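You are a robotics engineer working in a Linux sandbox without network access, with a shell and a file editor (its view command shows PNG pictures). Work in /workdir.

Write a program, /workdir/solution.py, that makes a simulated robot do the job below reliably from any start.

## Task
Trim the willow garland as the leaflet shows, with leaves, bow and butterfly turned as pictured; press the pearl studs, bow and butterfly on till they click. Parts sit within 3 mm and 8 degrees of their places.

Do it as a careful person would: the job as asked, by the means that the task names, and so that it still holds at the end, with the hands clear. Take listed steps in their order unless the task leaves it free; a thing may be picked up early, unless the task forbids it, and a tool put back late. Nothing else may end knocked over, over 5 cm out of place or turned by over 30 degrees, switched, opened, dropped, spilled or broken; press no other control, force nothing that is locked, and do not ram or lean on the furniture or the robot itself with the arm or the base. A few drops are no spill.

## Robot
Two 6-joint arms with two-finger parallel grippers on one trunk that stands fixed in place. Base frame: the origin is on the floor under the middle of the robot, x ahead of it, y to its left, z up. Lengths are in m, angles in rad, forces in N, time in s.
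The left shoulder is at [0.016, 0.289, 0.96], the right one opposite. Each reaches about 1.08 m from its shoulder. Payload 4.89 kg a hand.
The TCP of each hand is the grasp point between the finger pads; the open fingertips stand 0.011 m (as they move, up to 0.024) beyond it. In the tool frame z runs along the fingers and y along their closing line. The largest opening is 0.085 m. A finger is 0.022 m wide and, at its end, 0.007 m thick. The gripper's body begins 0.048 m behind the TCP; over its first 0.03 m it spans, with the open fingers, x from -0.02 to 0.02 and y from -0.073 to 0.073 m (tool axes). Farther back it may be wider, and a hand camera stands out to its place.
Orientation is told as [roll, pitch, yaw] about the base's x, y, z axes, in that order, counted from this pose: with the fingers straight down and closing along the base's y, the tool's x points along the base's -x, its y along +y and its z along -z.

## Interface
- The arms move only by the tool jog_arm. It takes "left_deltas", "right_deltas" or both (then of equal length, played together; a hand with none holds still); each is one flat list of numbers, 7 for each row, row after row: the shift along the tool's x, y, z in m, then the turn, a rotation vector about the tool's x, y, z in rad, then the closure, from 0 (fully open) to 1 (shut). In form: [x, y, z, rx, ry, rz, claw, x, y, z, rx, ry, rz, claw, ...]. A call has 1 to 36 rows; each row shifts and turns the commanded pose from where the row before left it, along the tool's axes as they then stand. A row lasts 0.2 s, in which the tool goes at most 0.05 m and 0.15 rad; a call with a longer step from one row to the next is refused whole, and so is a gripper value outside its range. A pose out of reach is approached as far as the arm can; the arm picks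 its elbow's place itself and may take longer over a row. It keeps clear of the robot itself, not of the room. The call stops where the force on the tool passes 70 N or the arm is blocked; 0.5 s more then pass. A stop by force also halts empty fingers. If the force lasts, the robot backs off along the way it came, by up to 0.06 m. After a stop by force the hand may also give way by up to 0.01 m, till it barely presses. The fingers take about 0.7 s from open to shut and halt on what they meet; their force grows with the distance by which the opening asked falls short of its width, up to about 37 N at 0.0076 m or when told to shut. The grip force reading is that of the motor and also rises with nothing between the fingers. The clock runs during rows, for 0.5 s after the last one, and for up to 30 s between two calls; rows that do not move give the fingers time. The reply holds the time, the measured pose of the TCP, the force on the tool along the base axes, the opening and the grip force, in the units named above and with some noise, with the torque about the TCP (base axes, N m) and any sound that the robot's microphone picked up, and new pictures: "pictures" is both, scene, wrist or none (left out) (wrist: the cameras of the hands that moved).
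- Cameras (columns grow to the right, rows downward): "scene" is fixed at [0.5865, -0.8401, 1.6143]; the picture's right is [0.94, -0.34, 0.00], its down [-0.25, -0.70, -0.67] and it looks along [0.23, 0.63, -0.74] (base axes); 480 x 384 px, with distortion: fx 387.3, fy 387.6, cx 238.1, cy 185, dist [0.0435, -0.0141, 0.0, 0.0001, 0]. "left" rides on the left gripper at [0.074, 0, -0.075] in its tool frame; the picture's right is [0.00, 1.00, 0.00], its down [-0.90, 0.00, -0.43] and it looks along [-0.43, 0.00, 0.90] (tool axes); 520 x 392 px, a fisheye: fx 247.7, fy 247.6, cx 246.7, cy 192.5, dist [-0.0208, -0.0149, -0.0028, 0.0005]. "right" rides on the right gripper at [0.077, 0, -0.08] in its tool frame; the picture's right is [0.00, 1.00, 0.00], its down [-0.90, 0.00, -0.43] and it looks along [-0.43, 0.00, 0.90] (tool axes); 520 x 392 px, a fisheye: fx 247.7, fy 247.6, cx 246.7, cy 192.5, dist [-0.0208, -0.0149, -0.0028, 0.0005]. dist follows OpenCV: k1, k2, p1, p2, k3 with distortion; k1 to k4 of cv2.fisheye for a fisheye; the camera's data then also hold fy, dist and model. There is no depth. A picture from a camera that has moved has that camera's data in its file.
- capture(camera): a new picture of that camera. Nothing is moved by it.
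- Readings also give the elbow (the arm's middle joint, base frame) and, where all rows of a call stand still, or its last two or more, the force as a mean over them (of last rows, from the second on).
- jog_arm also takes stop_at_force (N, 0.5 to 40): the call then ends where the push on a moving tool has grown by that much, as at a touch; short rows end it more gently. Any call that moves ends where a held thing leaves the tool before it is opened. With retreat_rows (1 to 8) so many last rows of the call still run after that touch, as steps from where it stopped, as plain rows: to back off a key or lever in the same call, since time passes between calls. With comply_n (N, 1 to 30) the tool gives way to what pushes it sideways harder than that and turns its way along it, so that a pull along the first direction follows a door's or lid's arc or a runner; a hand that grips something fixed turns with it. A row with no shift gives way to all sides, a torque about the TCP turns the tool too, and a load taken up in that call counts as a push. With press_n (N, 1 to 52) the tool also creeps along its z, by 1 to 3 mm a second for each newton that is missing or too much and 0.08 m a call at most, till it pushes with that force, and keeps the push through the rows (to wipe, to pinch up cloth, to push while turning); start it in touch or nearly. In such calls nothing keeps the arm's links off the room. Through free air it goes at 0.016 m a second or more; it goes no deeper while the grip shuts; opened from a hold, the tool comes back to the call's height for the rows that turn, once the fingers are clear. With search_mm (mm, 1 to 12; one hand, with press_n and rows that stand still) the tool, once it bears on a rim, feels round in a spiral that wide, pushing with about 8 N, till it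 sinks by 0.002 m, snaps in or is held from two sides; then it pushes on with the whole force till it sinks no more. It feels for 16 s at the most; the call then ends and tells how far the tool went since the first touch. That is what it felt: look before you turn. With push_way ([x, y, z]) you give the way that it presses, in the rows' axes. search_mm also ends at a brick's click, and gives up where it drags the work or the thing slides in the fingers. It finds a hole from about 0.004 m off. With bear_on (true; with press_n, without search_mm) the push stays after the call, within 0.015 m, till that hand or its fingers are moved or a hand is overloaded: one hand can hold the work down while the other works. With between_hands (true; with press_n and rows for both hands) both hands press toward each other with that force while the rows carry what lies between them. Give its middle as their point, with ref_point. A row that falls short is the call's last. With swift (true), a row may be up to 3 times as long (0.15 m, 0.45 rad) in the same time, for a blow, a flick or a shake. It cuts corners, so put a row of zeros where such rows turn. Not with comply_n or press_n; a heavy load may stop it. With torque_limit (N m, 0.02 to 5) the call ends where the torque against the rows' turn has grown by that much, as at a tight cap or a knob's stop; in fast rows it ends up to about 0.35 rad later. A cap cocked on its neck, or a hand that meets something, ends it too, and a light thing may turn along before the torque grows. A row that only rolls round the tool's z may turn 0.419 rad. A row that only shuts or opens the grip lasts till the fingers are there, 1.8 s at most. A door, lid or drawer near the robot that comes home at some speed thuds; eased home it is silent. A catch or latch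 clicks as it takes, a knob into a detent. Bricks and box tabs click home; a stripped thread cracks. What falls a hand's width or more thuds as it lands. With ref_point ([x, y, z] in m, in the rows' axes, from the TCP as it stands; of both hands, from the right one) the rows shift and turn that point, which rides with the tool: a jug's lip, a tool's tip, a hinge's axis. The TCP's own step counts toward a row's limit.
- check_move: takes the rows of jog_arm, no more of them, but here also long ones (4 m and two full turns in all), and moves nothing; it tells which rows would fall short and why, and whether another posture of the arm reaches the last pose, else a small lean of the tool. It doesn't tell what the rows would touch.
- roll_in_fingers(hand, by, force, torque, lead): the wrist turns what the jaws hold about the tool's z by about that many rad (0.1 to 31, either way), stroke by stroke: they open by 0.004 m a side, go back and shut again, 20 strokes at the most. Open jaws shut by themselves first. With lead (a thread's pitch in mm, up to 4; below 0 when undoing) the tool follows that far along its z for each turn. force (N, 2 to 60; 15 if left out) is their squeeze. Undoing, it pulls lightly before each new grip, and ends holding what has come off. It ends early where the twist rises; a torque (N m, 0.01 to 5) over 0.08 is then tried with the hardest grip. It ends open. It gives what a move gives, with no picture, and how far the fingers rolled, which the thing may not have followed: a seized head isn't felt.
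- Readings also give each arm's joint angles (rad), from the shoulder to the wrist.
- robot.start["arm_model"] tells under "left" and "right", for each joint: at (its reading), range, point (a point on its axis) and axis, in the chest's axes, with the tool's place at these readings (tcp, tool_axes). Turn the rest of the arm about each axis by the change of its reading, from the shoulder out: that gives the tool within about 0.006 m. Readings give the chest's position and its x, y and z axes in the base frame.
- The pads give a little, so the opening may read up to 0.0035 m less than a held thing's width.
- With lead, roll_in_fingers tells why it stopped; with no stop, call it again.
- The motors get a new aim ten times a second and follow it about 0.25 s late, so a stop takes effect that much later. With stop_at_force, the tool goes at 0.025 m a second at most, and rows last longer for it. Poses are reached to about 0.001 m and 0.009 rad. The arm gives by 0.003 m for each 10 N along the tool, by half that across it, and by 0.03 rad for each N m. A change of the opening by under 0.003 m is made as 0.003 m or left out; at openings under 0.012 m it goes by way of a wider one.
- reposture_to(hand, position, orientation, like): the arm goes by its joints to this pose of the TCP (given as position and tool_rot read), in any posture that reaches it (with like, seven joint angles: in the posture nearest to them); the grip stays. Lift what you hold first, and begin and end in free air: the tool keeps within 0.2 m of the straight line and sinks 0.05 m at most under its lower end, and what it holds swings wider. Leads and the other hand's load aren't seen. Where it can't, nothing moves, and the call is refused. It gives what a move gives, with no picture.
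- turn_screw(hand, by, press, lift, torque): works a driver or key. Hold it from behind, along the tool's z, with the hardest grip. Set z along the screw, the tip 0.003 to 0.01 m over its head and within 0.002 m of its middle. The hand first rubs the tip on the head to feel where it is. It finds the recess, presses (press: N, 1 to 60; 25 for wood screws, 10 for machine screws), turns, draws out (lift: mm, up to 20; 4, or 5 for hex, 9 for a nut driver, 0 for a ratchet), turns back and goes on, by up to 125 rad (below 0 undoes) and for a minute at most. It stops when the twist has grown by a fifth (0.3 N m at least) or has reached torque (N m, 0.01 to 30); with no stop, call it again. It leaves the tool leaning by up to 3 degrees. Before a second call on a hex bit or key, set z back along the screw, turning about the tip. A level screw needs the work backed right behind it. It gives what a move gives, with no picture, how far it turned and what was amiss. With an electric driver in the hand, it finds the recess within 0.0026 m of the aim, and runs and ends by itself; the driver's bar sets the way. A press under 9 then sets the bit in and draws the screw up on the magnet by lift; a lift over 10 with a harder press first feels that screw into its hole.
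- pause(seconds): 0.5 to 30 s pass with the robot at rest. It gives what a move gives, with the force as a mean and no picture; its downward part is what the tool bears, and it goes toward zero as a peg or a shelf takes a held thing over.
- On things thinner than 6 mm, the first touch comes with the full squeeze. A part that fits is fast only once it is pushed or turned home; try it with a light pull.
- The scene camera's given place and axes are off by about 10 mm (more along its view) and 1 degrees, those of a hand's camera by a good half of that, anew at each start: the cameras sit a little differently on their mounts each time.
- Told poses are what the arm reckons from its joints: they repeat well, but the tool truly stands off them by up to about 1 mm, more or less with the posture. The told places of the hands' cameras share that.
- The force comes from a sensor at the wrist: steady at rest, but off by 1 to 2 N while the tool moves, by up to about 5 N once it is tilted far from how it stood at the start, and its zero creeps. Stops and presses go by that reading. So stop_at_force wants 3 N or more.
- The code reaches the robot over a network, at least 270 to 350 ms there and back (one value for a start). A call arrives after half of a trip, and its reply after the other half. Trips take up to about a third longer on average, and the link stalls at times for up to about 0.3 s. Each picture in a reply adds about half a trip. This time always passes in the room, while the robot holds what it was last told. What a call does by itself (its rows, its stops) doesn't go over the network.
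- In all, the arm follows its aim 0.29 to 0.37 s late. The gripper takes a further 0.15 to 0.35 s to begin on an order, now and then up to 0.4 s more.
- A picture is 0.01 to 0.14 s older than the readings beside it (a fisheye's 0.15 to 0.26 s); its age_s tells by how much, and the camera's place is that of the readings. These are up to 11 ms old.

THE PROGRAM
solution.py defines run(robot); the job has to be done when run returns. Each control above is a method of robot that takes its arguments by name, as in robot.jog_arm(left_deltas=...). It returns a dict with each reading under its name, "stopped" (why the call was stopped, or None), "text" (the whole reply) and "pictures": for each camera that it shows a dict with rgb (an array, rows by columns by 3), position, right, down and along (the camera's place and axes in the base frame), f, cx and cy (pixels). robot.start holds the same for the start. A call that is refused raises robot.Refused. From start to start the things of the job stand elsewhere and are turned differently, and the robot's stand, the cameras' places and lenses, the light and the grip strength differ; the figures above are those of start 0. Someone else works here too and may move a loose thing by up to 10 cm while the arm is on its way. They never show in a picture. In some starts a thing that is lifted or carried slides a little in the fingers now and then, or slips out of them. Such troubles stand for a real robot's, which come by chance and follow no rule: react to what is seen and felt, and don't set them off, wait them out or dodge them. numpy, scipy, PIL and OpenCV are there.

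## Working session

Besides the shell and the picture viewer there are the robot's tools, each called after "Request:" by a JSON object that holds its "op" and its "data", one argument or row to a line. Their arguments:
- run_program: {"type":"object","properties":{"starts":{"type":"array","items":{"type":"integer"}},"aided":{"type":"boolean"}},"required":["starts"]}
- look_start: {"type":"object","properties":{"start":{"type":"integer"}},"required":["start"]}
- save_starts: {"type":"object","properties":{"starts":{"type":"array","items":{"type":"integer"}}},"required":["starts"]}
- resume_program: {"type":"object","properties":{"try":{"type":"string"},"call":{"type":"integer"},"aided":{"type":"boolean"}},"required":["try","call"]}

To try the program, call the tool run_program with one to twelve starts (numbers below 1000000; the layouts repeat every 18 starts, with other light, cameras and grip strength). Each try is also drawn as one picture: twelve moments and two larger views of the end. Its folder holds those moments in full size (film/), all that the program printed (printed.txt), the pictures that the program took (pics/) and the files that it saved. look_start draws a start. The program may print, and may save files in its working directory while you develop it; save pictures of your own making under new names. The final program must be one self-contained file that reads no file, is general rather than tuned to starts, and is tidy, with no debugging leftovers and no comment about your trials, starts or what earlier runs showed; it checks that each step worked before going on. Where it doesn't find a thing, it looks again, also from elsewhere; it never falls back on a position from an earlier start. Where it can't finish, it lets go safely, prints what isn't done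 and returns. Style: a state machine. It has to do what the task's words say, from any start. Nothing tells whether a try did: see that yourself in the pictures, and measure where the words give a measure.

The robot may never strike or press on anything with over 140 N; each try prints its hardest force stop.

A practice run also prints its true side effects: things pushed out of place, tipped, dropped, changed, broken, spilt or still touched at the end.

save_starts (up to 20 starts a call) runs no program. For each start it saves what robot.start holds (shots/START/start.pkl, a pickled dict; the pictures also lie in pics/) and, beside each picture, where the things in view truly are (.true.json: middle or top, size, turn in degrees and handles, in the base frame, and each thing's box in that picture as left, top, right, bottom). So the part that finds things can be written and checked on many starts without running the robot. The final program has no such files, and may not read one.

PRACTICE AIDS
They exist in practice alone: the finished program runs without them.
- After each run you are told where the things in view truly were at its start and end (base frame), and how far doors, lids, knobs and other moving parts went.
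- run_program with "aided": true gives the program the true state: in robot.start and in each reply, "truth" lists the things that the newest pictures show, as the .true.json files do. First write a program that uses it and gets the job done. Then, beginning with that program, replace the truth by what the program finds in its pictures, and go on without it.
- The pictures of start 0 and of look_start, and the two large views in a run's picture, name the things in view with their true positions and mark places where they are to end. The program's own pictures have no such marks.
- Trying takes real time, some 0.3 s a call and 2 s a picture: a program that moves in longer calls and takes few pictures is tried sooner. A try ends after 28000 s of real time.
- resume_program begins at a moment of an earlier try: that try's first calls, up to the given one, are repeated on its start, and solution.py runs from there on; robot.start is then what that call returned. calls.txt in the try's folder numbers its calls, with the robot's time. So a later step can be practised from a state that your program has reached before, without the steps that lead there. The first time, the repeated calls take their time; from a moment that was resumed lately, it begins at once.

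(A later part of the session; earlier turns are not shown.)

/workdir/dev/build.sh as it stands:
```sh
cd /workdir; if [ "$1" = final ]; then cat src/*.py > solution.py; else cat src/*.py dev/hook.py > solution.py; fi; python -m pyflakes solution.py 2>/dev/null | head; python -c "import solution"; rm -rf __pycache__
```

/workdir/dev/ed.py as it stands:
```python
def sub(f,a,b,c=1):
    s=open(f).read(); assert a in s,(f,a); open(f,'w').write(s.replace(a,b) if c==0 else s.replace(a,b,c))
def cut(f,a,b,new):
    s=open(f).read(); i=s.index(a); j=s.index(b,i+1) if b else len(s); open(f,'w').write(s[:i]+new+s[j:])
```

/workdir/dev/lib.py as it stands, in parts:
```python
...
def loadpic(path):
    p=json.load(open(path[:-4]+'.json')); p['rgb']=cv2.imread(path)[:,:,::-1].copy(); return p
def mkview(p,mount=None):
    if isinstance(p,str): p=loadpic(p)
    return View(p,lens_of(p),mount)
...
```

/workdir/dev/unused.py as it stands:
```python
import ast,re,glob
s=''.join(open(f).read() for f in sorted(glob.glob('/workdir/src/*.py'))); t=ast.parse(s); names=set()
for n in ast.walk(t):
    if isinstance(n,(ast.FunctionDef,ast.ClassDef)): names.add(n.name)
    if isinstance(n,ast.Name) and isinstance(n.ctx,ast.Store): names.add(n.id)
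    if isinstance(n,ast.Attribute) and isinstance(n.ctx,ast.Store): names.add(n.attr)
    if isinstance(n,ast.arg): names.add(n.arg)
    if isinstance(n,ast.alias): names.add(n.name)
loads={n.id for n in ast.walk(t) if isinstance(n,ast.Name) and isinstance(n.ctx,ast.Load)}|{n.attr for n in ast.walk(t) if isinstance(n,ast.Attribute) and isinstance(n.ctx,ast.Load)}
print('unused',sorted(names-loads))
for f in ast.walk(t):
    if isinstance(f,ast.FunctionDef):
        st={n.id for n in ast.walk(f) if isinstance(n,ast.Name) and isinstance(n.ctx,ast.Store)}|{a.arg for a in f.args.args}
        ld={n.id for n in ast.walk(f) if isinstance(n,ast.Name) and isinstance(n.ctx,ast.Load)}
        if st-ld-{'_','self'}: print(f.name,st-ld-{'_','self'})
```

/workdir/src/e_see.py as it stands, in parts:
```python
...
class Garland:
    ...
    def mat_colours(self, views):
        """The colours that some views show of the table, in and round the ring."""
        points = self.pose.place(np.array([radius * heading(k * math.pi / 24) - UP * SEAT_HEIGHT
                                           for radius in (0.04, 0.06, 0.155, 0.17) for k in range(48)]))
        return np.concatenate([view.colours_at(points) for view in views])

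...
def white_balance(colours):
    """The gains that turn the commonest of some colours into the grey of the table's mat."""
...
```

```bash
cd /workdir && cp solution.py dev/final_032.py && sh dev/build.sh final && python dev/unused.py; awk 'length>118' src/*.py; cp -r src dev/src_033; diff -u dev/final_032.py solution.py; cat dev/fin2.py | head -50
```

```text
unused ['_', '__call__', '__init__', '__matmul__', 'numpy']
paint {'colour'}
--- dev/final_032.py	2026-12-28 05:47:02.269982305 +0000
+++ solution.py	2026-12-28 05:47:02.285263246 +0000
@@ -137,15 +137,6 @@
                 & (v > border) & (v < self.height - 1 - border))
 
 
-def white_balance(rgb):
-    """The gains that take out the colour cast which a picture's greys show."""
-    pixels = np.asarray(rgb, np.float32)[::4, ::4, :3].reshape(-1, 3)
-    low, high = pixels.min(axis=1), pixels.max(axis=1)
-    greys = pixels[(high - low < 0.22 * high) & (low > 50) & (high < 245)]
-    cast = np.median(greys / greys[:, 1:2], axis=0) if len(greys) > 200 else np.ones(3)
-    return (np.array([0.99, 1.0, 1.03]) / cast).astype(np.float32)
-
-
 class View:
     """A picture with its camera's place; mount corrects the place that the robot tells."""
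 
@@ -185,6 +176,17 @@
         view.hide(bodies, margin)
         return view
 
+    def colours_at(self, points):
+        """The colours of those of some points that it shows."""
+        u, v = np.round(self.project(points[self.shows(points)])).astype(int).T
+        return self.rgb[v, u]
+
+    def balanced(self, gains):
+        """A copy with its colours scaled by some gains."""
+        view = copy.copy(self)
+        view.rgb, view.tints = self.rgb * gains, {}
+        return view
+
     def tinted(self, tint):
         if tint not in self.tints:
             self.tints[tint] = tint(self.rgb)
@@ -209,7 +211,8 @@
 
 def paleness(rgb):
     """From 0 where a pixel is coloured or dark to 1 where it is white or light grey."""
-    _, s, v = cv2.split(cv2.cvtColor(rgb, cv2.COLOR_RGB2HSV))
+    burnt_out = rgb.max(axis=(0, 1)).min()
+    _, s, v = cv2.split(cv2.cvtColor(np.minimum(rgb, burnt_out), cv2.COLOR_RGB2HSV))
     return np.clip((0.24 - s) / 0.1, 0, 1) * np.clip((v - 70) / 40, 0, 1)
 
 
@@ -761,7 +764,7 @@
         self.lens = Lens(picture)
         self.view = View(picture, self.lens)
         self.bracket = self.tool.inverse() @ self.view.told
-        self.mount, self.gains = Pose.flat([0, 0, 0]), None
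+        self.mount, self.gains = Pose.flat([0, 0, 0]), 1.0
 
     def note(self, reply):
         angles = reply[self.name + "_tool_rot"]
@@ -880,8 +883,6 @@
         """Goes through the goals and returns the hand camera's view from the last."""
         self.move(*goals, still=3, pictures="wrist")
         picture = self.reply["pictures"].get(self.name) or self.robot.capture(camera=self.name)["pictures"][self.name]
-        if self.gains is None:
-            self.gains = white_balance(picture["rgb"])
         self.view = View(picture, self.lens, self.mount, self.gains)
         tool = self.view.told @ self.bracket.inverse()
         self.offset = self.offset + tool.p - self.tool.p
@@ -963,6 +964,12 @@
         """How far points are from the willow, seen from above."""
         return np.abs(np.linalg.norm((points - self.pose.p)[..., :2], axis=-1) - RING_RADIUS) - WILLOW_RADIUS
 
+    def mat_colours(self, views):
+        """The colours that some views show of the table, in and round the ring."""
+        points = self.pose.place(np.array([radius * heading(k * math.pi / 24) - UP * SEAT_HEIGHT
+                                           for radius in (0.04, 0.06, 0.155, 0.17) for k in range(48)]))
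+        return np.concatenate([view.colours_at(points) for view in views])
+
     def things(self, stacks, but=None):
         """The poses and models of the seats and of some stacks of parts on them."""
         for seat, stack in enumerate(stacks):
@@ -1092,6 +1099,17 @@
         return False
 
 
+def white_balance(colours):
+    """The gains that turn the commonest of some colours into the grey of the table's mat."""
+    colours = colours[(colours.min(axis=1) > 40) & (colours.max(axis=1) < 250)]
+    if len(colours) < 50:
+        return 1.0
+    casts = np.log(colours / colours[:, 1:2])
+    samples = casts[::1 + len(casts) // 300]
+    alike = max((np.abs(casts - sample).max(axis=1) < 0.04 for sample in samples), key=np.sum)
+    return (np.divide(MAT, MAT[1]) / np.exp(np.median(casts[alike], axis=0))).astype(np.float32)
+
+
 def adjusted(views, sightings, mount, ring):
     """The camera's mount and the ring's pose that best explain the seats' pixels, and the misses left."""
     pixels = np.array([pixel for found in sightings for pixel in found.values()])
@@ -1916,15 +1934,18 @@
             self.use(arm)
             for x, y in RING_LOOKOUTS:
                 view = self.look_from(arm.camera_at([x, y * arm.side, self.rest_height + 0.04]))
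-                self.garland.pose = self.garland.discover(view)
+                balanced = view.balanced(white_balance(view.rgb[~view.hidden][::20]))
+                self.garland.pose = self.garland.discover(balanced) or self.garland.discover(view)
                 if self.garland.pose:
                     return self.calibrate
         self.trouble = "the ring was not found"
         return self.give_up
 
     def calibrate(self):
-        """Finds how the working arm's camera truly sits, from views all round the ring."""
+        """Finds the colour cast of the working arm's camera and how it truly sits, from views round the ring."""
         arm, views = self.arm, self.look_round(CALIBRATION_VIEWS)
+        gains = white_balance(self.garland.mat_colours(views))
+        arm.gains, views = arm.gains * gains, [view.balanced(gains) for view in views]
         found = calibrated(self.garland, views)
         if found is None:
             self.garland.pose = next(filter(None, map(self.garland.discover, views[::-1])), self.garland.pose)
"""Measures the end state of runs of a plain build from their own last pictures: python dev/fin2.py name runs/..."""
exec(open('/workdir/dev/lib.py').read())
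ims=[]
for d in sys.argv[2:]:
    files=[f for f in sorted(glob.glob(d+'/pics/*.png'),key=lambda f:int(os.path.basename(f).split('_')[0])) if 'scene' not in f and not os.path.basename(f).startswith('000')]
    hand='left' if 'left' in os.path.basename(files[-1]) else 'right'
    own=[f for f in files if hand in os.path.basename(f)]
    first=loadpic(files[0]); g=Garland()
    for k,f in enumerate(files):
        p=loadpic(f); g.pose=g.discover(View(p,lens_of(p),None,white_balance(first['rgb'])))
        if g.pose: break
    start=k+1 if hand=='right' else 0
    gains=white_balance(loadpic(own[0])['rgb'])
    p0=loadpic(d+f'/pics/000_{hand}.png')
    def view(f,mount=None):
        p=loadpic(f); return View(p,lens_of(p),mount,gains)
    mount,ring=calibrated(g,[view(f) for f in own[start:start+6]])
    g.pose=ring; g.stacks=stacks_after(4)
    V=[view(f,mount) for f in own[-2:]]
    class R: start=pickle.load(open('/workdir/shots/0/start.pkl','rb'))
    br=Arm(R,hand).bracket
    for v in V: v.hide([(v.told@br.inverse()).place(b) for b in hand_blocks(0.085)],2)
    ok=[g.follow(v) for v in V+V]
    o=[]
    for kind,seat in ((BUTTERFLY,0),(BOW,4)):
        P=seat_on(g.pose,seat); W=[v for v in V if v.shows(P.p,15)]
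        st=max((Pose.flat(P.p,P.yaw+math.radians(a)) for a in range(-20,21,5)),key=lambda Q:sum(Patch(v,kind.model,Q).likeness(Q) for v in W))
        f=measured(W,kind,st); t=P.twist_to(f.pose); o.append('%s %.2f %.1fmm %+.1fdeg'%(kind.name,f.likeness,length(t[:2])*1e3,math.degrees(t[5])))
    o.append('leaves '+' '.join('%+.1f'%math.degrees(wrap(covered(V,LEAF,s,g).pose.yaw-seat_on(g.pose,s).yaw)) for s in (1,3,5,7)))
    print(os.path.basename(d),all(ok[2:]),*o,flush=True)
    im=rect(V[-1],g.pose.shifted(UP*0.015)@Pose.flat([0,0,0],-math.pi/2),0.16,0.001,False).copy()
    cv2.putText(im,d.split('start')[1],(130,165),0,0.7,(255,255,0),2); ims.append(im)
save(sys.argv[1],tile(ims,4))
```

Request:
{"op": "run_program", "data": {
  "starts": [3006,4001,4002,4003,4004,4005,4006,4007,4008,4009,4010,4011]
}}

```text
start 3006: the program ran to its end; ended at 930 s after 340 calls; force stops 0; side effects: none; picture: runs/033_start3006/film.png
truly, at the start (base frame, m): willow ring middle [0.794, -0.095, 0.772], turned -77.0 degrees; leaf pair middle [0.618, 0.02, 0.745], turned 44.0 degrees; leaf pair middle [0.585, 0.12, 0.745], turned 104.0 degrees; leaf pair middle [0.712, -0.31, 0.745], turned -56.0 degrees; leaf pair middle [0.738, -0.478, 0.745], turned -58.0 degrees; lace frill middle [0.666, 0.257, 0.745], turned -70.0 degrees; lace frill middle [0.955, -0.534, 0.745], turned 158.0 degrees; pink wooden flower middle [0.694, 0.079, 0.745], turned -66.0 degrees; pink wooden flower middle [0.957, -0.293, 0.745], turned 172.0 degrees; yellow wooden flower middle [0.772, -0.139, 0.745], turned -70.0 degrees; yellow wooden flower middle [0.817, 0.12, 0.745], turned 4.0 degrees; purple wooden flower middle [0.847, -0.43, 0.745], turned -43.0 degrees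; purple wooden flower middle [0.829, 0.296, 0.745], turned -104.0 degrees; pearl stud middle [0.858, 0.164, 0.749], turned 45.0 degrees; pearl stud middle [1.008, -0.257, 0.749], turned 34.0 degrees; pearl stud middle [0.785, -0.564, 0.749], turned -147.0 degrees
truly, at the end (base frame, m): willow ring middle [0.791, -0.094, 0.772], turned -76.0 degrees; leaf pair middle [0.844, -0.004, 0.779], turned 59.0 degrees; leaf pair middle [0.7, -0.041, 0.779], turned 149.0 degrees; leaf pair middle [0.881, -0.147, 0.779], turned -30.0 degrees; leaf pair middle [0.738, -0.184, 0.779], turned 60.0 degrees; lace frill middle [0.764, 0.007, 0.779], turned -95.0 degrees; lace frill middle [0.817, -0.196, 0.779], turned 164.0 degrees; pink wooden flower middle [0.7, -0.041, 0.79], turned -91.0 degrees; pink wooden flower middle [0.738, -0.185, 0.79], turned 179.0 degrees; yellow wooden flower middle [0.817, -0.196, 0.79], turned 164.0 degrees; yellow wooden flower middle [0.764, 0.008, 0.79], turned -16.0 degrees; purple wooden flower middle [0.881, -0.148, 0.79], turned -30.0 degrees; purple wooden flower middle [0.844, -0.004, 0.79], turned -121.0 degrees; pearl stud middle [0.765, 0.007, 0.804], turned 40.0 degrees; pearl stud middle [0.881, -0.148, 0.804], turned 32.0 degrees; pearl stud middle [0.817, -0.196, 0.804], turned -121.0 degrees
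Setback: the fingers did not come down round the lace frill
The garland is trimmed.

start 4001: the program ran to its end; ended at 955 s after 345 calls; force stops 0; side effects: none; picture: runs/033_start4001/film.png
truly, at the start (base frame, m): willow ring middle [0.794, -0.113, 0.772], turned -88.0 degrees; leaf pair middle [0.62, 0.057, 0.745], turned -80.0 degrees; leaf pair middle [0.646, 0.281, 0.745], turned -60.0 degrees; leaf pair middle [0.906, -0.518, 0.745], turned 171.0 degrees; leaf pair middle [0.745, -0.482, 0.745], turned 2.0 degrees; lace frill middle [0.924, 0.227, 0.745], turned -146.0 degrees; lace frill middle [1.005, -0.477, 0.745], turned 154.0 degrees; pink wooden flower middle [0.694, 0.079, 0.745], turned -66.0 degrees; pink wooden flower middle [0.807, -0.556, 0.745], turned 153.0 degrees; yellow wooden flower middle [0.66, -0.305, 0.745], turned 112.0 degrees; yellow wooden flower middle [0.795, 0.065, 0.745], turned -25.0 degrees; purple wooden flower middle [0.844, -0.374, 0.745], turned 138.0 degrees; purple wooden flower middle [0.621, 0.199, 0.745], turned 48.0 degrees; pearl stud middle [0.569, 0.278, 0.749], turned -77.0 degrees; pearl stud middle [0.998, -0.276, 0.749], turned -151.0 degrees; pearl stud middle [0.918, -0.326, 0.749], turned 59.0 degrees
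truly, at the end (base frame, m): willow ring middle [0.794, -0.114, 0.772], turned -87.0 degrees; leaf pair middle [0.716, -0.043, 0.779], turned -42.0 degrees; leaf pair middle [0.865, -0.036, 0.779], turned 48.0 degrees; leaf pair middle [0.872, -0.185, 0.779], turned 138.0 degrees; leaf pair middle [0.723, -0.192, 0.779], turned 48.0 degrees; lace frill middle [0.789, -0.009, 0.779], turned -167.0 degrees; lace frill middle [0.799, -0.219, 0.779], turned 173.0 degrees; pink wooden flower middle [0.716, -0.043, 0.79], turned -103.0 degrees; pink wooden flower middle [0.724, -0.192, 0.79], turned 168.0 degrees; yellow wooden flower middle [0.799, -0.219, 0.79], turned 152.0 degrees; yellow wooden flower middle [0.789, -0.009, 0.79], turned 33.0 degrees; purple wooden flower middle [0.872, -0.185, 0.79], turned 138.0 degrees; purple wooden flower middle [0.865, -0.036, 0.79], turned -13.0 degrees; pearl stud middle [0.789, -0.009, 0.804], turned -93.0 degrees; pearl stud middle [0.872, -0.185, 0.804], turned -144.0 degrees; pearl stud middle [0.799, -0.219, 0.804], turned 68.0 degrees
Setback: the fingers did not come down round the leaf pair
The garland is trimmed.

start 4002: the program ran to its end; ended at 861 s after 316 calls; force stops 0; side effects: none; picture: runs/033_start4002/film.png
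truly, at the start (base frame, m): willow ring middle [0.804, -0.02, 0.772], turned -90.0 degrees; leaf pair middle [0.868, 0.247, 0.745], turned 47.0 degrees; leaf pair middle [0.598, 0.226, 0.745], turned -84.0 degrees; leaf pair middle [0.689, -0.294, 0.745], turned 108.0 degrees; leaf pair middle [0.741, -0.368, 0.745], turned 54.0 degrees; lace frill middle [0.671, 0.331, 0.745], turned -79.0 degrees; lace frill middle [1.028, -0.393, 0.745], turned -137.0 degrees; pink wooden flower middle [0.816, 0.373, 0.745], turned 92.0 degrees; pink wooden flower middle [0.859, -0.309, 0.745], turned -36.0 degrees; yellow wooden flower middle [0.76, -0.217, 0.745], turned -55.0 degrees; yellow wooden flower middle [0.796, 0.146, 0.745], turned -17.0 degrees; purple wooden flower middle [0.96, -0.282, 0.745], turned -20.0 degrees; purple wooden flower middle [0.673, 0.171, 0.745], turned 167.0 degrees; pearl stud middle [0.594, 0.379, 0.749], turned -151.0 degrees; pearl stud middle [0.761, -0.475, 0.749], turned 69.0 degrees; pearl stud middle [0.956, -0.151, 0.749], turned -112.0 degrees
truly, at the end (base frame, m): willow ring middle [0.803, -0.022, 0.772], turned -89.0 degrees; leaf pair middle [0.875, 0.054, 0.779], turned 47.0 degrees; leaf pair middle [0.727, 0.051, 0.779], turned -43.0 degrees; leaf pair middle [0.731, -0.098, 0.779], turned -134.0 degrees; leaf pair middle [0.879, -0.094, 0.779], turned -44.0 degrees; lace frill middle [0.801, 0.083, 0.779], turned -88.0 degrees; lace frill middle [0.806, -0.127, 0.779], turned -128.0 degrees; pink wooden flower middle [0.728, 0.05, 0.79], turned 16.0 degrees; pink wooden flower middle [0.731, -0.098, 0.79], turned -74.0 degrees; yellow wooden flower middle [0.805, -0.126, 0.79], turned -88.0 degrees; yellow wooden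 flower middle [0.8, 0.083, 0.79], turned 31.0 degrees; purple wooden flower middle [0.879, -0.094, 0.79], turned 17.0 degrees; purple wooden flower middle [0.875, 0.054, 0.79], turned 167.0 degrees; pearl stud middle [0.801, 0.083, 0.804], turned 180.0 degrees; pearl stud middle [0.731, -0.098, 0.804], turned 106.0 degrees; pearl stud middle [0.879, -0.094, 0.804], turned -105.0 degrees
The garland is trimmed.

start 4003: the program ran to its end; ended at 859 s after 310 calls; force stops 0; side effects: none; picture: runs/033_start4003/film.png
truly, at the start (base frame, m): willow ring middle [0.794, -0.024, 0.772], turned -79.0 degrees; leaf pair middle [0.626, 0.136, 0.745], turned -68.0 degrees; leaf pair middle [0.596, 0.263, 0.745], turned -84.0 degrees; leaf pair middle [0.695, -0.247, 0.745], turned -84.0 degrees; leaf pair middle [0.905, -0.422, 0.745], turned -141.0 degrees; lace frill middle [0.743, 0.415, 0.745], turned 106.0 degrees; lace frill middle [0.771, -0.436, 0.745], turned -68.0 degrees; pink wooden flower middle [0.673, 0.187, 0.745], turned -79.0 degrees; pink wooden flower middle [0.829, -0.318, 0.745], turned 15.0 degrees; yellow wooden flower middle [0.969, -0.229, 0.745], turned -23.0 degrees; yellow wooden flower middle [0.875, 0.197, 0.745], turned -131.0 degrees; purple wooden flower middle [0.809, -0.169, 0.745], turned -43.0 degrees; purple wooden flower middle [0.925, 0.305, 0.745], turned 142.0 degrees; pearl stud middle [0.92, 0.228, 0.749], turned -131.0 degrees; pearl stud middle [1.002, -0.294, 0.749], turned -112.0 degrees; pearl stud middle [0.929, -0.279, 0.749], turned 143.0 degrees
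truly, at the end (base frame, m): willow ring middle [0.794, -0.025, 0.772], turned -78.0 degrees; leaf pair middle [0.852, 0.062, 0.779], turned 57.0 degrees; leaf pair middle [0.706, 0.033, 0.779], turned -33.0 degrees; leaf pair middle [0.737, -0.113, 0.779], turned 57.0 degrees; leaf pair middle [0.882, -0.083, 0.779], turned 147.0 degrees; lace frill middle [0.773, 0.078, 0.779], turned 82.0 degrees; lace frill middle [0.816, -0.128, 0.779], turned -38.0 degrees; pink wooden flower middle [0.707, 0.033, 0.79], turned -93.0 degrees; pink wooden flower middle [0.737, -0.112, 0.79], turned -4.0 degrees; yellow wooden flower middle [0.816, -0.128, 0.79], turned -78.0 degrees; yellow wooden flower middle [0.773, 0.078, 0.79], turned -138.0 degrees; purple wooden flower middle [0.882, -0.082, 0.79], turned -92.0 degrees; purple wooden flower middle [0.852, 0.062, 0.79], turned 116.0 degrees; pearl stud middle [0.852, 0.063, 0.804], turned -144.0 degrees; pearl stud middle [0.882, -0.083, 0.804], turned -95.0 degrees; pearl stud middle [0.815, -0.128, 0.804], turned 155.0 degrees
The garland is trimmed.

start 4004: the program ran to its end; ended at 924 s after 342 calls; force stops 0; side effects: none; picture: runs/033_start4004/film.png
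truly, at the start (base frame, m): willow ring middle [0.801, -0.024, 0.772], turned -81.0 degrees; leaf pair middle [0.63, 0.373, 0.745], turned 48.0 degrees; leaf pair middle [0.59, 0.274, 0.745], turned -80.0 degrees; leaf pair middle [0.695, -0.247, 0.745], turned -84.0 degrees; leaf pair middle [0.736, -0.379, 0.745], turned -85.0 degrees; lace frill middle [0.703, 0.321, 0.745], turned -68.0 degrees; lace frill middle [0.785, -0.497, 0.745], turned 50.0 degrees; pink wooden flower middle [0.667, 0.131, 0.745], turned -80.0 degrees; pink wooden flower middle [0.809, -0.338, 0.745], turned 46.0 degrees; yellow wooden flower middle [1.065, -0.369, 0.745], turned 122.0 degrees; yellow wooden flower middle [0.932, 0.306, 0.745], turned 88.0 degrees; purple wooden flower middle [0.921, -0.228, 0.745], turned 155.0 degrees; purple wooden flower middle [0.683, 0.234, 0.745], turned -32.0 degrees; pearl stud middle [0.898, 0.246, 0.749], turned -76.0 degrees; pearl stud middle [0.722, -0.456, 0.749], turned -10.0 degrees; pearl stud middle [0.88, -0.444, 0.749], turned -43.0 degrees
truly, at the end (base frame, m): willow ring middle [0.801, -0.025, 0.772], turned -81.0 degrees; leaf pair middle [0.863, 0.06, 0.779], turned 54.0 degrees; leaf pair middle [0.716, 0.036, 0.779], turned -36.0 degrees; leaf pair middle [0.738, -0.11, 0.779], turned 54.0 degrees; leaf pair middle [0.886, -0.088, 0.779], turned -36.0 degrees; lace frill middle [0.785, 0.079, 0.779], turned -81.0 degrees; lace frill middle [0.816, -0.129, 0.779], turned 79.0 degrees; pink wooden flower middle [0.716, 0.037, 0.79], turned -96.0 degrees; pink wooden flower middle [0.738, -0.11, 0.79], turned 54.0 degrees; yellow wooden flower middle [0.817, -0.129, 0.79], turned 99.0 degrees; yellow wooden flower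 middle [0.785, 0.079, 0.79], turned 38.0 degrees; purple wooden flower middle [0.885, -0.087, 0.79], turned -156.0 degrees; purple wooden flower middle [0.863, 0.059, 0.79], turned -126.0 degrees; pearl stud middle [0.863, 0.059, 0.804], turned -91.0 degrees; pearl stud middle [0.739, -0.11, 0.804], turned 14.0 degrees; pearl stud middle [0.785, 0.079, 0.804], turned -70.0 degrees
Setback: the purple flower slipped out
Setback: the overturned purple flower had to be set straight
Setback: the purple flower has shifted off the pads
Setback: the purple flower slipped out
The garland is trimmed.

start 4005: the program ran to its end; ended at 942 s after 334 calls; force stops 0; side effects: none; picture: runs/033_start4005/film.png
truly, at the start (base frame, m): willow ring middle [0.794, -0.026, 0.772], turned -80.0 degrees; leaf pair middle [0.624, 0.136, 0.745], turned -72.0 degrees; leaf pair middle [0.619, 0.263, 0.745], turned -83.0 degrees; leaf pair middle [0.695, -0.247, 0.745], turned -84.0 degrees; leaf pair middle [0.728, -0.395, 0.745], turned -100.0 degrees; lace frill middle [0.654, 0.365, 0.745], turned 46.0 degrees; lace frill middle [0.824, -0.483, 0.745], turned 125.0 degrees; pink wooden flower middle [0.69, 0.194, 0.745], turned -136.0 degrees; pink wooden flower middle [1.02, -0.335, 0.745], turned 102.0 degrees; yellow wooden flower middle [0.851, -0.296, 0.745], turned -177.0 degrees; yellow wooden flower middle [0.9, 0.264, 0.745], turned -54.0 degrees; purple wooden flower middle [0.997, -0.223, 0.745], turned 63.0 degrees; purple wooden flower middle [0.927, 0.361, 0.745], turned -52.0 degrees; pearl stud middle [0.86, 0.301, 0.749], turned 30.0 degrees; pearl stud middle [0.906, -0.266, 0.749], turned 68.0 degrees; pearl stud middle [0.861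, -0.416, 0.749], turned 157.0 degrees
truly, at the end (base frame, m): willow ring middle [0.795, -0.027, 0.772], turned -80.0 degrees; leaf pair middle [0.709, 0.033, 0.779], turned -35.0 degrees; leaf pair middle [0.854, 0.059, 0.779], turned 55.0 degrees; leaf pair middle [0.735, -0.113, 0.779], turned 55.0 degrees; leaf pair middle [0.881, -0.086, 0.779], turned -34.0 degrees; lace frill middle [0.776, 0.077, 0.779], turned 20.0 degrees; lace frill middle [0.813, -0.129, 0.779], turned 160.0 degrees; pink wooden flower middle [0.709, 0.033, 0.79], turned -155.0 degrees; pink wooden flower middle [0.735, -0.112, 0.79], turned 115.0 degrees; yellow wooden flower middle [0.814, -0.129, 0.79], turned -139.0 degrees; yellow wooden flower middle [0.776, 0.076, 0.79], turned -80.0 degrees; purple wooden flower middle [0.881, -0.086, 0.79], turned 86.0 degrees; purple wooden flower middle [0.855, 0.059, 0.79], turned -64.0 degrees; pearl stud middle [0.855, 0.06, 0.804], turned 9.0 degrees; pearl stud middle [0.814, -0.13, 0.804], turned 79.0 degrees; pearl stud middle [0.735, -0.113, 0.804], turned 174.0 degrees
Setback: the fingers did not come down round the purple flower
The garland is trimmed.

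start 4006: the program ran to its end; ended at 855 s after 322 calls; force stops 0; side effects: none; picture: runs/033_start4006/film.png
truly, at the start (base frame, m): willow ring middle [0.794, -0.024, 0.772], turned -79.0 degrees; leaf pair middle [0.746, 0.248, 0.745], turned -1.0 degrees; leaf pair middle [0.596, 0.263, 0.745], turned -84.0 degrees; leaf pair middle [0.67, -0.225, 0.745], turned -142.0 degrees; leaf pair middle [0.715, -0.411, 0.745], turned -124.0 degrees; lace frill middle [0.678, 0.329, 0.745], turned -115.0 degrees; lace frill middle [0.824, -0.477, 0.745], turned -180.0 degrees; pink wooden flower middle [0.698, 0.161, 0.745], turned -77.0 degrees; pink wooden flower middle [0.736, -0.29, 0.745], turned 122.0 degrees; yellow wooden flower middle [1.043, -0.321, 0.745], turned 154.0 degrees; yellow wooden flower middle [0.805, 0.31, 0.745], turned -44.0 degrees; purple wooden flower middle [0.865, -0.304, 0.745], turned -13.0 degrees; purple wooden flower middle [0.603, 0.382, 0.745], turned -131.0 degrees; pearl stud middle [0.904, 0.25, 0.749], turned -52.0 degrees; pearl stud middle [1.017, -0.392, 0.749], turned 89.0 degrees; pearl stud middle [0.919, -0.196, 0.749], turned -179.0 degrees
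truly, at the end (base frame, m): willow ring middle [0.793, -0.022, 0.772], turned -79.0 degrees; leaf pair middle [0.852, 0.064, 0.779], turned 56.0 degrees; leaf pair middle [0.706, 0.037, 0.779], turned -34.0 degrees; leaf pair middle [0.734, -0.109, 0.779], turned -124.0 degrees; leaf pair middle [0.88, -0.081, 0.779], turned 146.0 degrees; lace frill middle [0.773, 0.081, 0.779], turned -139.0 degrees; lace frill middle [0.813, -0.125, 0.779], turned -158.0 degrees; pink wooden flower middle [0.706, 0.036, 0.79], turned -94.0 degrees; pink wooden flower middle [0.734, -0.109, 0.79], turned 116.0 degrees; yellow wooden flower middle [0.813, -0.125, 0.79], turned -140.0 degrees; yellow wooden flower middle [0.773, 0.081, 0.79], turned -79.0 degrees; purple wooden flower middle [0.881, -0.081, 0.79], turned 26.0 degrees; purple wooden flower middle [0.852, 0.065, 0.79], turned -124.0 degrees; pearl stud middle [0.852, 0.065, 0.804], turned -66.0 degrees; pearl stud middle [0.813, -0.125, 0.804], turned 76.0 degrees; pearl stud middle [0.88, -0.081, 0.804], turned -173.0 degrees
Setback: the butterfly slipped out
The garland is trimmed.

start 4007: the program ran to its end; ended at 925 s after 351 calls; force stops 0; side effects: none; picture: runs/033_start4007/film.png
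truly, at the start (base frame, m): willow ring middle [0.83, -0.059, 0.772], turned -79.0 degrees; leaf pair middle [0.663, 0.149, 0.745], turned 36.0 degrees; leaf pair middle [0.631, 0.228, 0.745], turned -84.0 degrees; leaf pair middle [0.707, -0.283, 0.745], turned -138.0 degrees; leaf pair middle [0.79, -0.431, 0.745], turned -52.0 degrees; lace frill middle [1.013, 0.323, 0.745], turned -40.0 degrees; lace frill middle [0.96, -0.473, 0.745], turned 15.0 degrees; pink wooden flower middle [0.709, 0.097, 0.745], turned -63.0 degrees; pink wooden flower middle [1.057, -0.283, 0.745], turned 43.0 degrees; yellow wooden flower middle [0.775, -0.519, 0.745], turned 62.0 degrees; yellow wooden flower middle [0.734, 0.392, 0.745], turned -150.0 degrees; purple wooden flower middle [0.949, -0.289, 0.745], turned -68.0 degrees; purple wooden flower middle [0.712, 0.29, 0.745], turned 104.0 degrees; pearl stud middle [0.916, 0.224, 0.749], turned 172.0 degrees; pearl stud middle [0.9, -0.349, 0.749], turned -25.0 degrees; pearl stud middle [0.728, -0.333, 0.749], turned -141.0 degrees
truly, at the end (base frame, m): willow ring middle [0.852, -0.135, 0.772], turned -77.0 degrees; leaf pair middle [0.908, -0.046, 0.779], turned 58.0 degrees; leaf pair middle [0.764, -0.078, 0.779], turned 147.0 degrees; leaf pair middle [0.797, -0.223, 0.779], turned -122.0 degrees; leaf pair middle [0.941, -0.19, 0.779], turned -32.0 degrees; lace frill middle [0.829, -0.032, 0.779], turned -57.0 degrees; lace frill middle [0.875, -0.236, 0.779], turned 23.0 degrees; pink wooden flower middle [0.764, -0.078, 0.79], turned -92.0 degrees; pink wooden flower middle [0.796, -0.223, 0.79], turned 58.0 degrees; yellow wooden flower middle [0.875, -0.237, 0.79], turned 43.0 degrees; yellow wooden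 flower middle [0.829, -0.032, 0.79], turned 163.0 degrees; purple wooden flower middle [0.941, -0.19, 0.79], turned 28.0 degrees; purple wooden flower middle [0.909, -0.046, 0.79], turned 57.0 degrees; pearl stud middle [0.908, -0.046, 0.804], turned 135.0 degrees; pearl stud middle [0.941, -0.191, 0.804], turned -15.0 degrees; pearl stud middle [0.796, -0.223, 0.804], turned -135.0 degrees
Setback: the ring had to be slid aside
The garland is trimmed.

start 4008: the program ran to its end; ended at 875 s after 315 calls; force stops 0; side effects: none; picture: runs/033_start4008/film.png
truly, at the start (base frame, m): willow ring middle [0.801, -0.093, 0.772], turned -77.0 degrees; leaf pair middle [0.631, 0.063, 0.745], turned -78.0 degrees; leaf pair middle [0.59, 0.188, 0.745], turned -88.0 degrees; leaf pair middle [1.079, -0.477, 0.745], turned -74.0 degrees; leaf pair middle [0.729, -0.435, 0.745], turned -59.0 degrees; lace frill middle [0.704, 0.29, 0.745], turned -102.0 degrees; lace frill middle [0.771, -0.563, 0.745], turned 25.0 degrees; pink wooden flower middle [0.568, 0.303, 0.745], turned -57.0 degrees; pink wooden flower middle [0.689, -0.319, 0.745], turned 62.0 degrees; yellow wooden flower middle [0.909, -0.338, 0.745], turned -56.0 degrees; yellow wooden flower middle [0.959, 0.249, 0.745], turned -46.0 degrees; purple wooden flower middle [1.019, -0.385, 0.745], turned 144.0 degrees; purple wooden flower middle [0.667, 0.145, 0.745], turned -29.0 degrees; pearl stud middle [0.872, 0.255, 0.749], turned 179.0 degrees; pearl stud middle [0.929, -0.484, 0.749], turned -92.0 degrees; pearl stud middle [0.738, -0.37, 0.749], turned 154.0 degrees
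truly, at the end (base frame, m): willow ring middle [0.8, -0.093, 0.772], turned -77.0 degrees; leaf pair middle [0.855, -0.004, 0.779], turned -121.0 degrees; leaf pair middle [0.711, -0.037, 0.779], turned 148.0 degrees; leaf pair middle [0.889, -0.148, 0.779], turned -32.0 degrees; leaf pair middle [0.745, -0.181, 0.779], turned 58.0 degrees; lace frill middle [0.776, 0.01, 0.779], turned -117.0 degrees; lace frill middle [0.824, -0.195, 0.779], turned 63.0 degrees; pink wooden flower middle [0.711, -0.037, 0.79], turned -92.0 degrees; pink wooden flower middle [0.745, -0.181, 0.79], turned 58.0 degrees; yellow wooden flower middle [0.824, -0.195, 0.79], turned -77.0 degrees; yellow wooden flower middle [0.776, 0.009, 0.79], turned -77.0 degrees; purple wooden flower middle [0.889, -0.148, 0.79], turned -152.0 degrees; purple wooden flower middle [0.855, -0.004, 0.79], turned -61.0 degrees; pearl stud middle [0.855, -0.003, 0.804], turned 157.0 degrees; pearl stud middle [0.824, -0.195, 0.804], turned -78.0 degrees; pearl stud middle [0.745, -0.182, 0.804], turned 173.0 degrees
The garland is trimmed.

start 4009: the program ran to its end; ended at 861 s after 319 calls; force stops 0; side effects: none; picture: runs/033_start4009/film.png
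truly, at the start (base frame, m): willow ring middle [0.794, -0.024, 0.772], turned -79.0 degrees; leaf pair middle [0.592, 0.147, 0.745], turned 101.0 degrees; leaf pair middle [0.562, 0.267, 0.745], turned 89.0 degrees; leaf pair middle [0.695, -0.247, 0.745], turned -84.0 degrees; leaf pair middle [0.728, -0.398, 0.745], turned -78.0 degrees; lace frill middle [0.671, 0.331, 0.745], turned -79.0 degrees; lace frill middle [1.008, -0.431, 0.745], turned 159.0 degrees; pink wooden flower middle [0.727, 0.181, 0.745], turned -61.0 degrees; pink wooden flower middle [0.8, -0.335, 0.745], turned -71.0 degrees; yellow wooden flower middle [0.87, -0.162, 0.745], turned -19.0 degrees; yellow wooden flower middle [0.897, 0.303, 0.745], turned -139.0 degrees; purple wooden flower middle [0.857, -0.271, 0.745], turned -1.0 degrees; purple wooden flower middle [0.649, 0.227, 0.745], turned -11.0 degrees; pearl stud middle [0.814, 0.347, 0.749], turned -12.0 degrees; pearl stud middle [0.999, -0.26, 0.749], turned 40.0 degrees; pearl stud middle [0.9, -0.227, 0.749], turned 148.0 degrees
truly, at the end (base frame, m): willow ring middle [0.793, -0.023, 0.772], turned -79.0 degrees; leaf pair middle [0.851, 0.064, 0.779], turned -124.0 degrees; leaf pair middle [0.705, 0.035, 0.779], turned 146.0 degrees; leaf pair middle [0.735, -0.111, 0.779], turned 56.0 degrees; leaf pair middle [0.88, -0.081, 0.779], turned -34.0 degrees; lace frill middle [0.773, 0.08, 0.779], turned -98.0 degrees; lace frill middle [0.813, -0.126, 0.779], turned -179.0 degrees; pink wooden flower middle [0.705, 0.035, 0.79], turned -94.0 degrees; pink wooden flower middle [0.735, -0.111, 0.79], turned -64.0 degrees; yellow wooden flower middle [0.813, -0.126, 0.79], turned 101.0 degrees; yellow wooden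 flower middle [0.772, 0.08, 0.79], turned -139.0 degrees; purple wooden flower middle [0.88, -0.082, 0.79], turned 27.0 degrees; purple wooden flower middle [0.851, 0.065, 0.79], turned -4.0 degrees; pearl stud middle [0.772, 0.08, 0.804], turned -32.0 degrees; pearl stud middle [0.88, -0.081, 0.804], turned 45.0 degrees; pearl stud middle [0.814, -0.126, 0.804], turned 160.0 degrees
The garland is trimmed.

start 4010: the program ran to its end; ended at 860 s after 307 calls; force stops 0; side effects: none; picture: runs/033_start4010/film.png
truly, at the start (base frame, m): willow ring middle [0.799, -0.017, 0.772], turned -83.0 degrees; leaf pair middle [0.619, 0.146, 0.745], turned -73.0 degrees; leaf pair middle [0.603, 0.326, 0.745], turned 111.0 degrees; leaf pair middle [0.703, -0.253, 0.745], turned -79.0 degrees; leaf pair middle [0.684, -0.357, 0.745], turned 110.0 degrees; lace frill middle [0.95, 0.448, 0.745], turned -70.0 degrees; lace frill middle [0.771, -0.461, 0.745], turned 151.0 degrees; pink wooden flower middle [0.927, 0.252, 0.745], turned -156.0 degrees; pink wooden flower middle [0.794, -0.331, 0.745], turned 22.0 degrees; yellow wooden flower middle [0.967, -0.321, 0.745], turned -97.0 degrees; yellow wooden flower middle [0.718, 0.321, 0.745], turned 124.0 degrees; purple wooden flower middle [0.873, -0.283, 0.745], turned 128.0 degrees; purple wooden flower middle [0.687, 0.245, 0.745], turned -128.0 degrees; pearl stud middle [0.569, 0.207, 0.749], turned -137.0 degrees; pearl stud middle [0.961, -0.405, 0.749], turned -82.0 degrees; pearl stud middle [0.856, -0.385, 0.749], turned -74.0 degrees
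truly, at the end (base frame, m): willow ring middle [0.8, -0.016, 0.772], turned -83.0 degrees; leaf pair middle [0.718, 0.049, 0.779], turned -38.0 degrees; leaf pair middle [0.865, 0.066, 0.779], turned -128.0 degrees; leaf pair middle [0.882, -0.081, 0.779], turned -39.0 degrees; leaf pair middle [0.736, -0.099, 0.779], turned -129.0 degrees; lace frill middle [0.788, 0.088, 0.779], turned -103.0 degrees; lace frill middle [0.813, -0.121, 0.779], turned 177.0 degrees; pink wooden flower middle [0.718, 0.049, 0.79], turned 142.0 degrees; pink wooden flower middle [0.736, -0.098, 0.79], turned -8.0 degrees; yellow wooden flower middle [0.813, -0.121, 0.79], turned -83.0 degrees; yellow wooden flower middle [0.788, 0.088, 0.79], turned 97.0 degrees; purple wooden flower middle [0.883, -0.081, 0.79], turned 142.0 degrees; purple wooden flower middle [0.866, 0.066, 0.79], turned -128.0 degrees; pearl stud middle [0.788, 0.088, 0.804], turned -140.0 degrees; pearl stud middle [0.883, -0.081, 0.804], turned -59.0 degrees; pearl stud middle [0.735, -0.099, 0.804], turned -53.0 degrees
The garland is trimmed.

start 4011: the program ran to its end; ended at 956 s after 358 calls; force stops 0; side effects: none; picture: runs/033_start4011/film.png
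truly, at the start (base frame, m): willow ring middle [0.83, -0.059, 0.772], turned -79.0 degrees; leaf pair middle [0.654, 0.11, 0.745], turned -73.0 degrees; leaf pair middle [0.632, 0.258, 0.745], turned 64.0 degrees; leaf pair middle [0.762, -0.344, 0.745], turned -83.0 degrees; leaf pair middle [0.786, -0.494, 0.745], turned -40.0 degrees; lace frill middle [0.764, 0.335, 0.745], turned -136.0 degrees; lace frill middle [0.886, -0.407, 0.745], turned -112.0 degrees; pink wooden flower middle [0.73, 0.115, 0.745], turned -66.0 degrees; pink wooden flower middle [1.018, -0.376, 0.745], turned 32.0 degrees; yellow wooden flower middle [0.885, -0.197, 0.745], turned -35.0 degrees; yellow wooden flower middle [0.841, 0.15, 0.745], turned 5.0 degrees; purple wooden flower middle [0.939, -0.264, 0.745], turned -48.0 degrees; purple wooden flower middle [0.745, 0.218, 0.745], turned -23.0 degrees; pearl stud middle [0.908, 0.364, 0.749], turned -103.0 degrees; pearl stud middle [1.077, -0.295, 0.749], turned -46.0 degrees; pearl stud middle [0.697, -0.236, 0.749], turned 98.0 degrees
truly, at the end (base frame, m): willow ring middle [0.828, -0.058, 0.772], turned -79.0 degrees; leaf pair middle [0.741, 0.001, 0.779], turned -34.0 degrees; leaf pair middle [0.886, 0.029, 0.779], turned 56.0 degrees; leaf pair middle [0.914, -0.116, 0.779], turned -34.0 degrees; leaf pair middle [0.769, -0.144, 0.779], turned 55.0 degrees; lace frill middle [0.808, 0.046, 0.779], turned -159.0 degrees; lace frill middle [0.848, -0.161, 0.779], turned -99.0 degrees; pink wooden flower middle [0.741, 0.001, 0.79], turned -94.0 degrees; pink wooden flower middle [0.769, -0.145, 0.79], turned 56.0 degrees; yellow wooden flower middle [0.848, -0.161, 0.79], turned -139.0 degrees; yellow wooden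 flower middle [0.808, 0.046, 0.79], turned 41.0 degrees; purple wooden flower middle [0.915, -0.116, 0.79], turned -34.0 degrees; purple wooden flower middle [0.886, 0.029, 0.79], turned -4.0 degrees; pearl stud middle [0.808, 0.045, 0.804], turned -130.0 degrees; pearl stud middle [0.915, -0.117, 0.804], turned 29.0 degrees; pearl stud middle [0.848, -0.161, 0.804], turned 110.0 degrees
Setback: the leaf pair slipped out
The garland is trimmed.
```

```bash
cd /workdir && python - <<'E'
import sys; sys.path.insert(0,'dev')
from ed import *
sub('dev/fin2.py',"ims=[]\n","ims=[]\ndef wb(p):\n    v=mkview(p); return white_balance(v.rgb[~v.hidden][::20])\n")
sub('dev/fin2.py',"white_balance(first['rgb'])","wb(first)")
sub('dev/fin2.py',"gains=white_balance(loadpic(own[0])['rgb'])","gains=white_balance(g.mat_colours([mkview(f) for f in own[start:start+6]]))")
E
(python dev/fin2.py a runs/033_start3006 runs/033_start400[1-5] > /tmp/a.txt & python dev/fin2.py b runs/033_start400[6-9] runs/033_start401[01] > /tmp/b.txt; wait); cat /tmp/a.txt /tmp/b.txt; python - <<'E'
import cv2,numpy as np
a,b=cv2.imread('/workdir/v/a.png'),cv2.imread('/workdir/v/b.png'); s=a.shape[1]//4
t=[x[i//4*s:(i//4+1)*s,i%4*s:(i%4+1)*s] for x in (a,b) for i in range(6)]
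cv2.imwrite('/workdir/v/c.png',np.vstack([np.hstack(t[i:i+4]) for i in (0,4,8)]))
E
```

```text
033_start3006 True butterfly 0.64 0.3mm +0.0deg bow 0.86 0.7mm -0.7deg leaves -0.7 -0.0 +0.4 +0.2
033_start4001 True butterfly 0.63 0.4mm -2.0deg bow 0.91 0.4mm +0.5deg leaves +0.7 -0.1 +0.3 +1.0
033_start4002 True butterfly 0.62 0.3mm +0.6deg bow 0.88 0.7mm -1.2deg leaves -0.8 +0.7 -0.1 -0.2
033_start4003 True butterfly 0.67 0.2mm +1.1deg bow 0.91 0.2mm +0.1deg leaves +0.2 +0.1 -0.0 +0.8
033_start4004 True butterfly 0.61 0.3mm -0.3deg bow 0.88 0.0mm -0.9deg leaves -1.3 -0.1 +0.3 +0.1
033_start4005 True butterfly 0.66 0.2mm +1.2deg bow 0.88 0.5mm -0.7deg leaves -0.5 +0.3 +0.3 -0.1
033_start4006 True butterfly 0.64 0.3mm +1.0deg bow 0.91 0.2mm -0.5deg leaves +0.1 +0.2 +0.5 -0.1
033_start4007 True butterfly 0.67 0.1mm -0.4deg bow 0.91 0.4mm -0.5deg leaves +0.2 -0.3 +0.5 +0.6
033_start4008 True butterfly 0.62 0.1mm -0.0deg bow 0.88 0.4mm +0.6deg leaves +0.9 -0.1 +0.5 -0.1
033_start4009 True butterfly 0.67 0.4mm -1.6deg bow 0.90 0.3mm +0.2deg leaves +0.5 -0.3 -0.2 -0.1
033_start4010 True butterfly 0.66 0.1mm -0.3deg bow 0.91 0.5mm -1.2deg leaves +0.3 +0.1 -0.3 -0.4
033_start4011 True butterfly 0.68 0.2mm -2.0deg bow 0.90 0.4mm -0.2deg leaves -0.9 +0.4 -0.3 -0.4
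```

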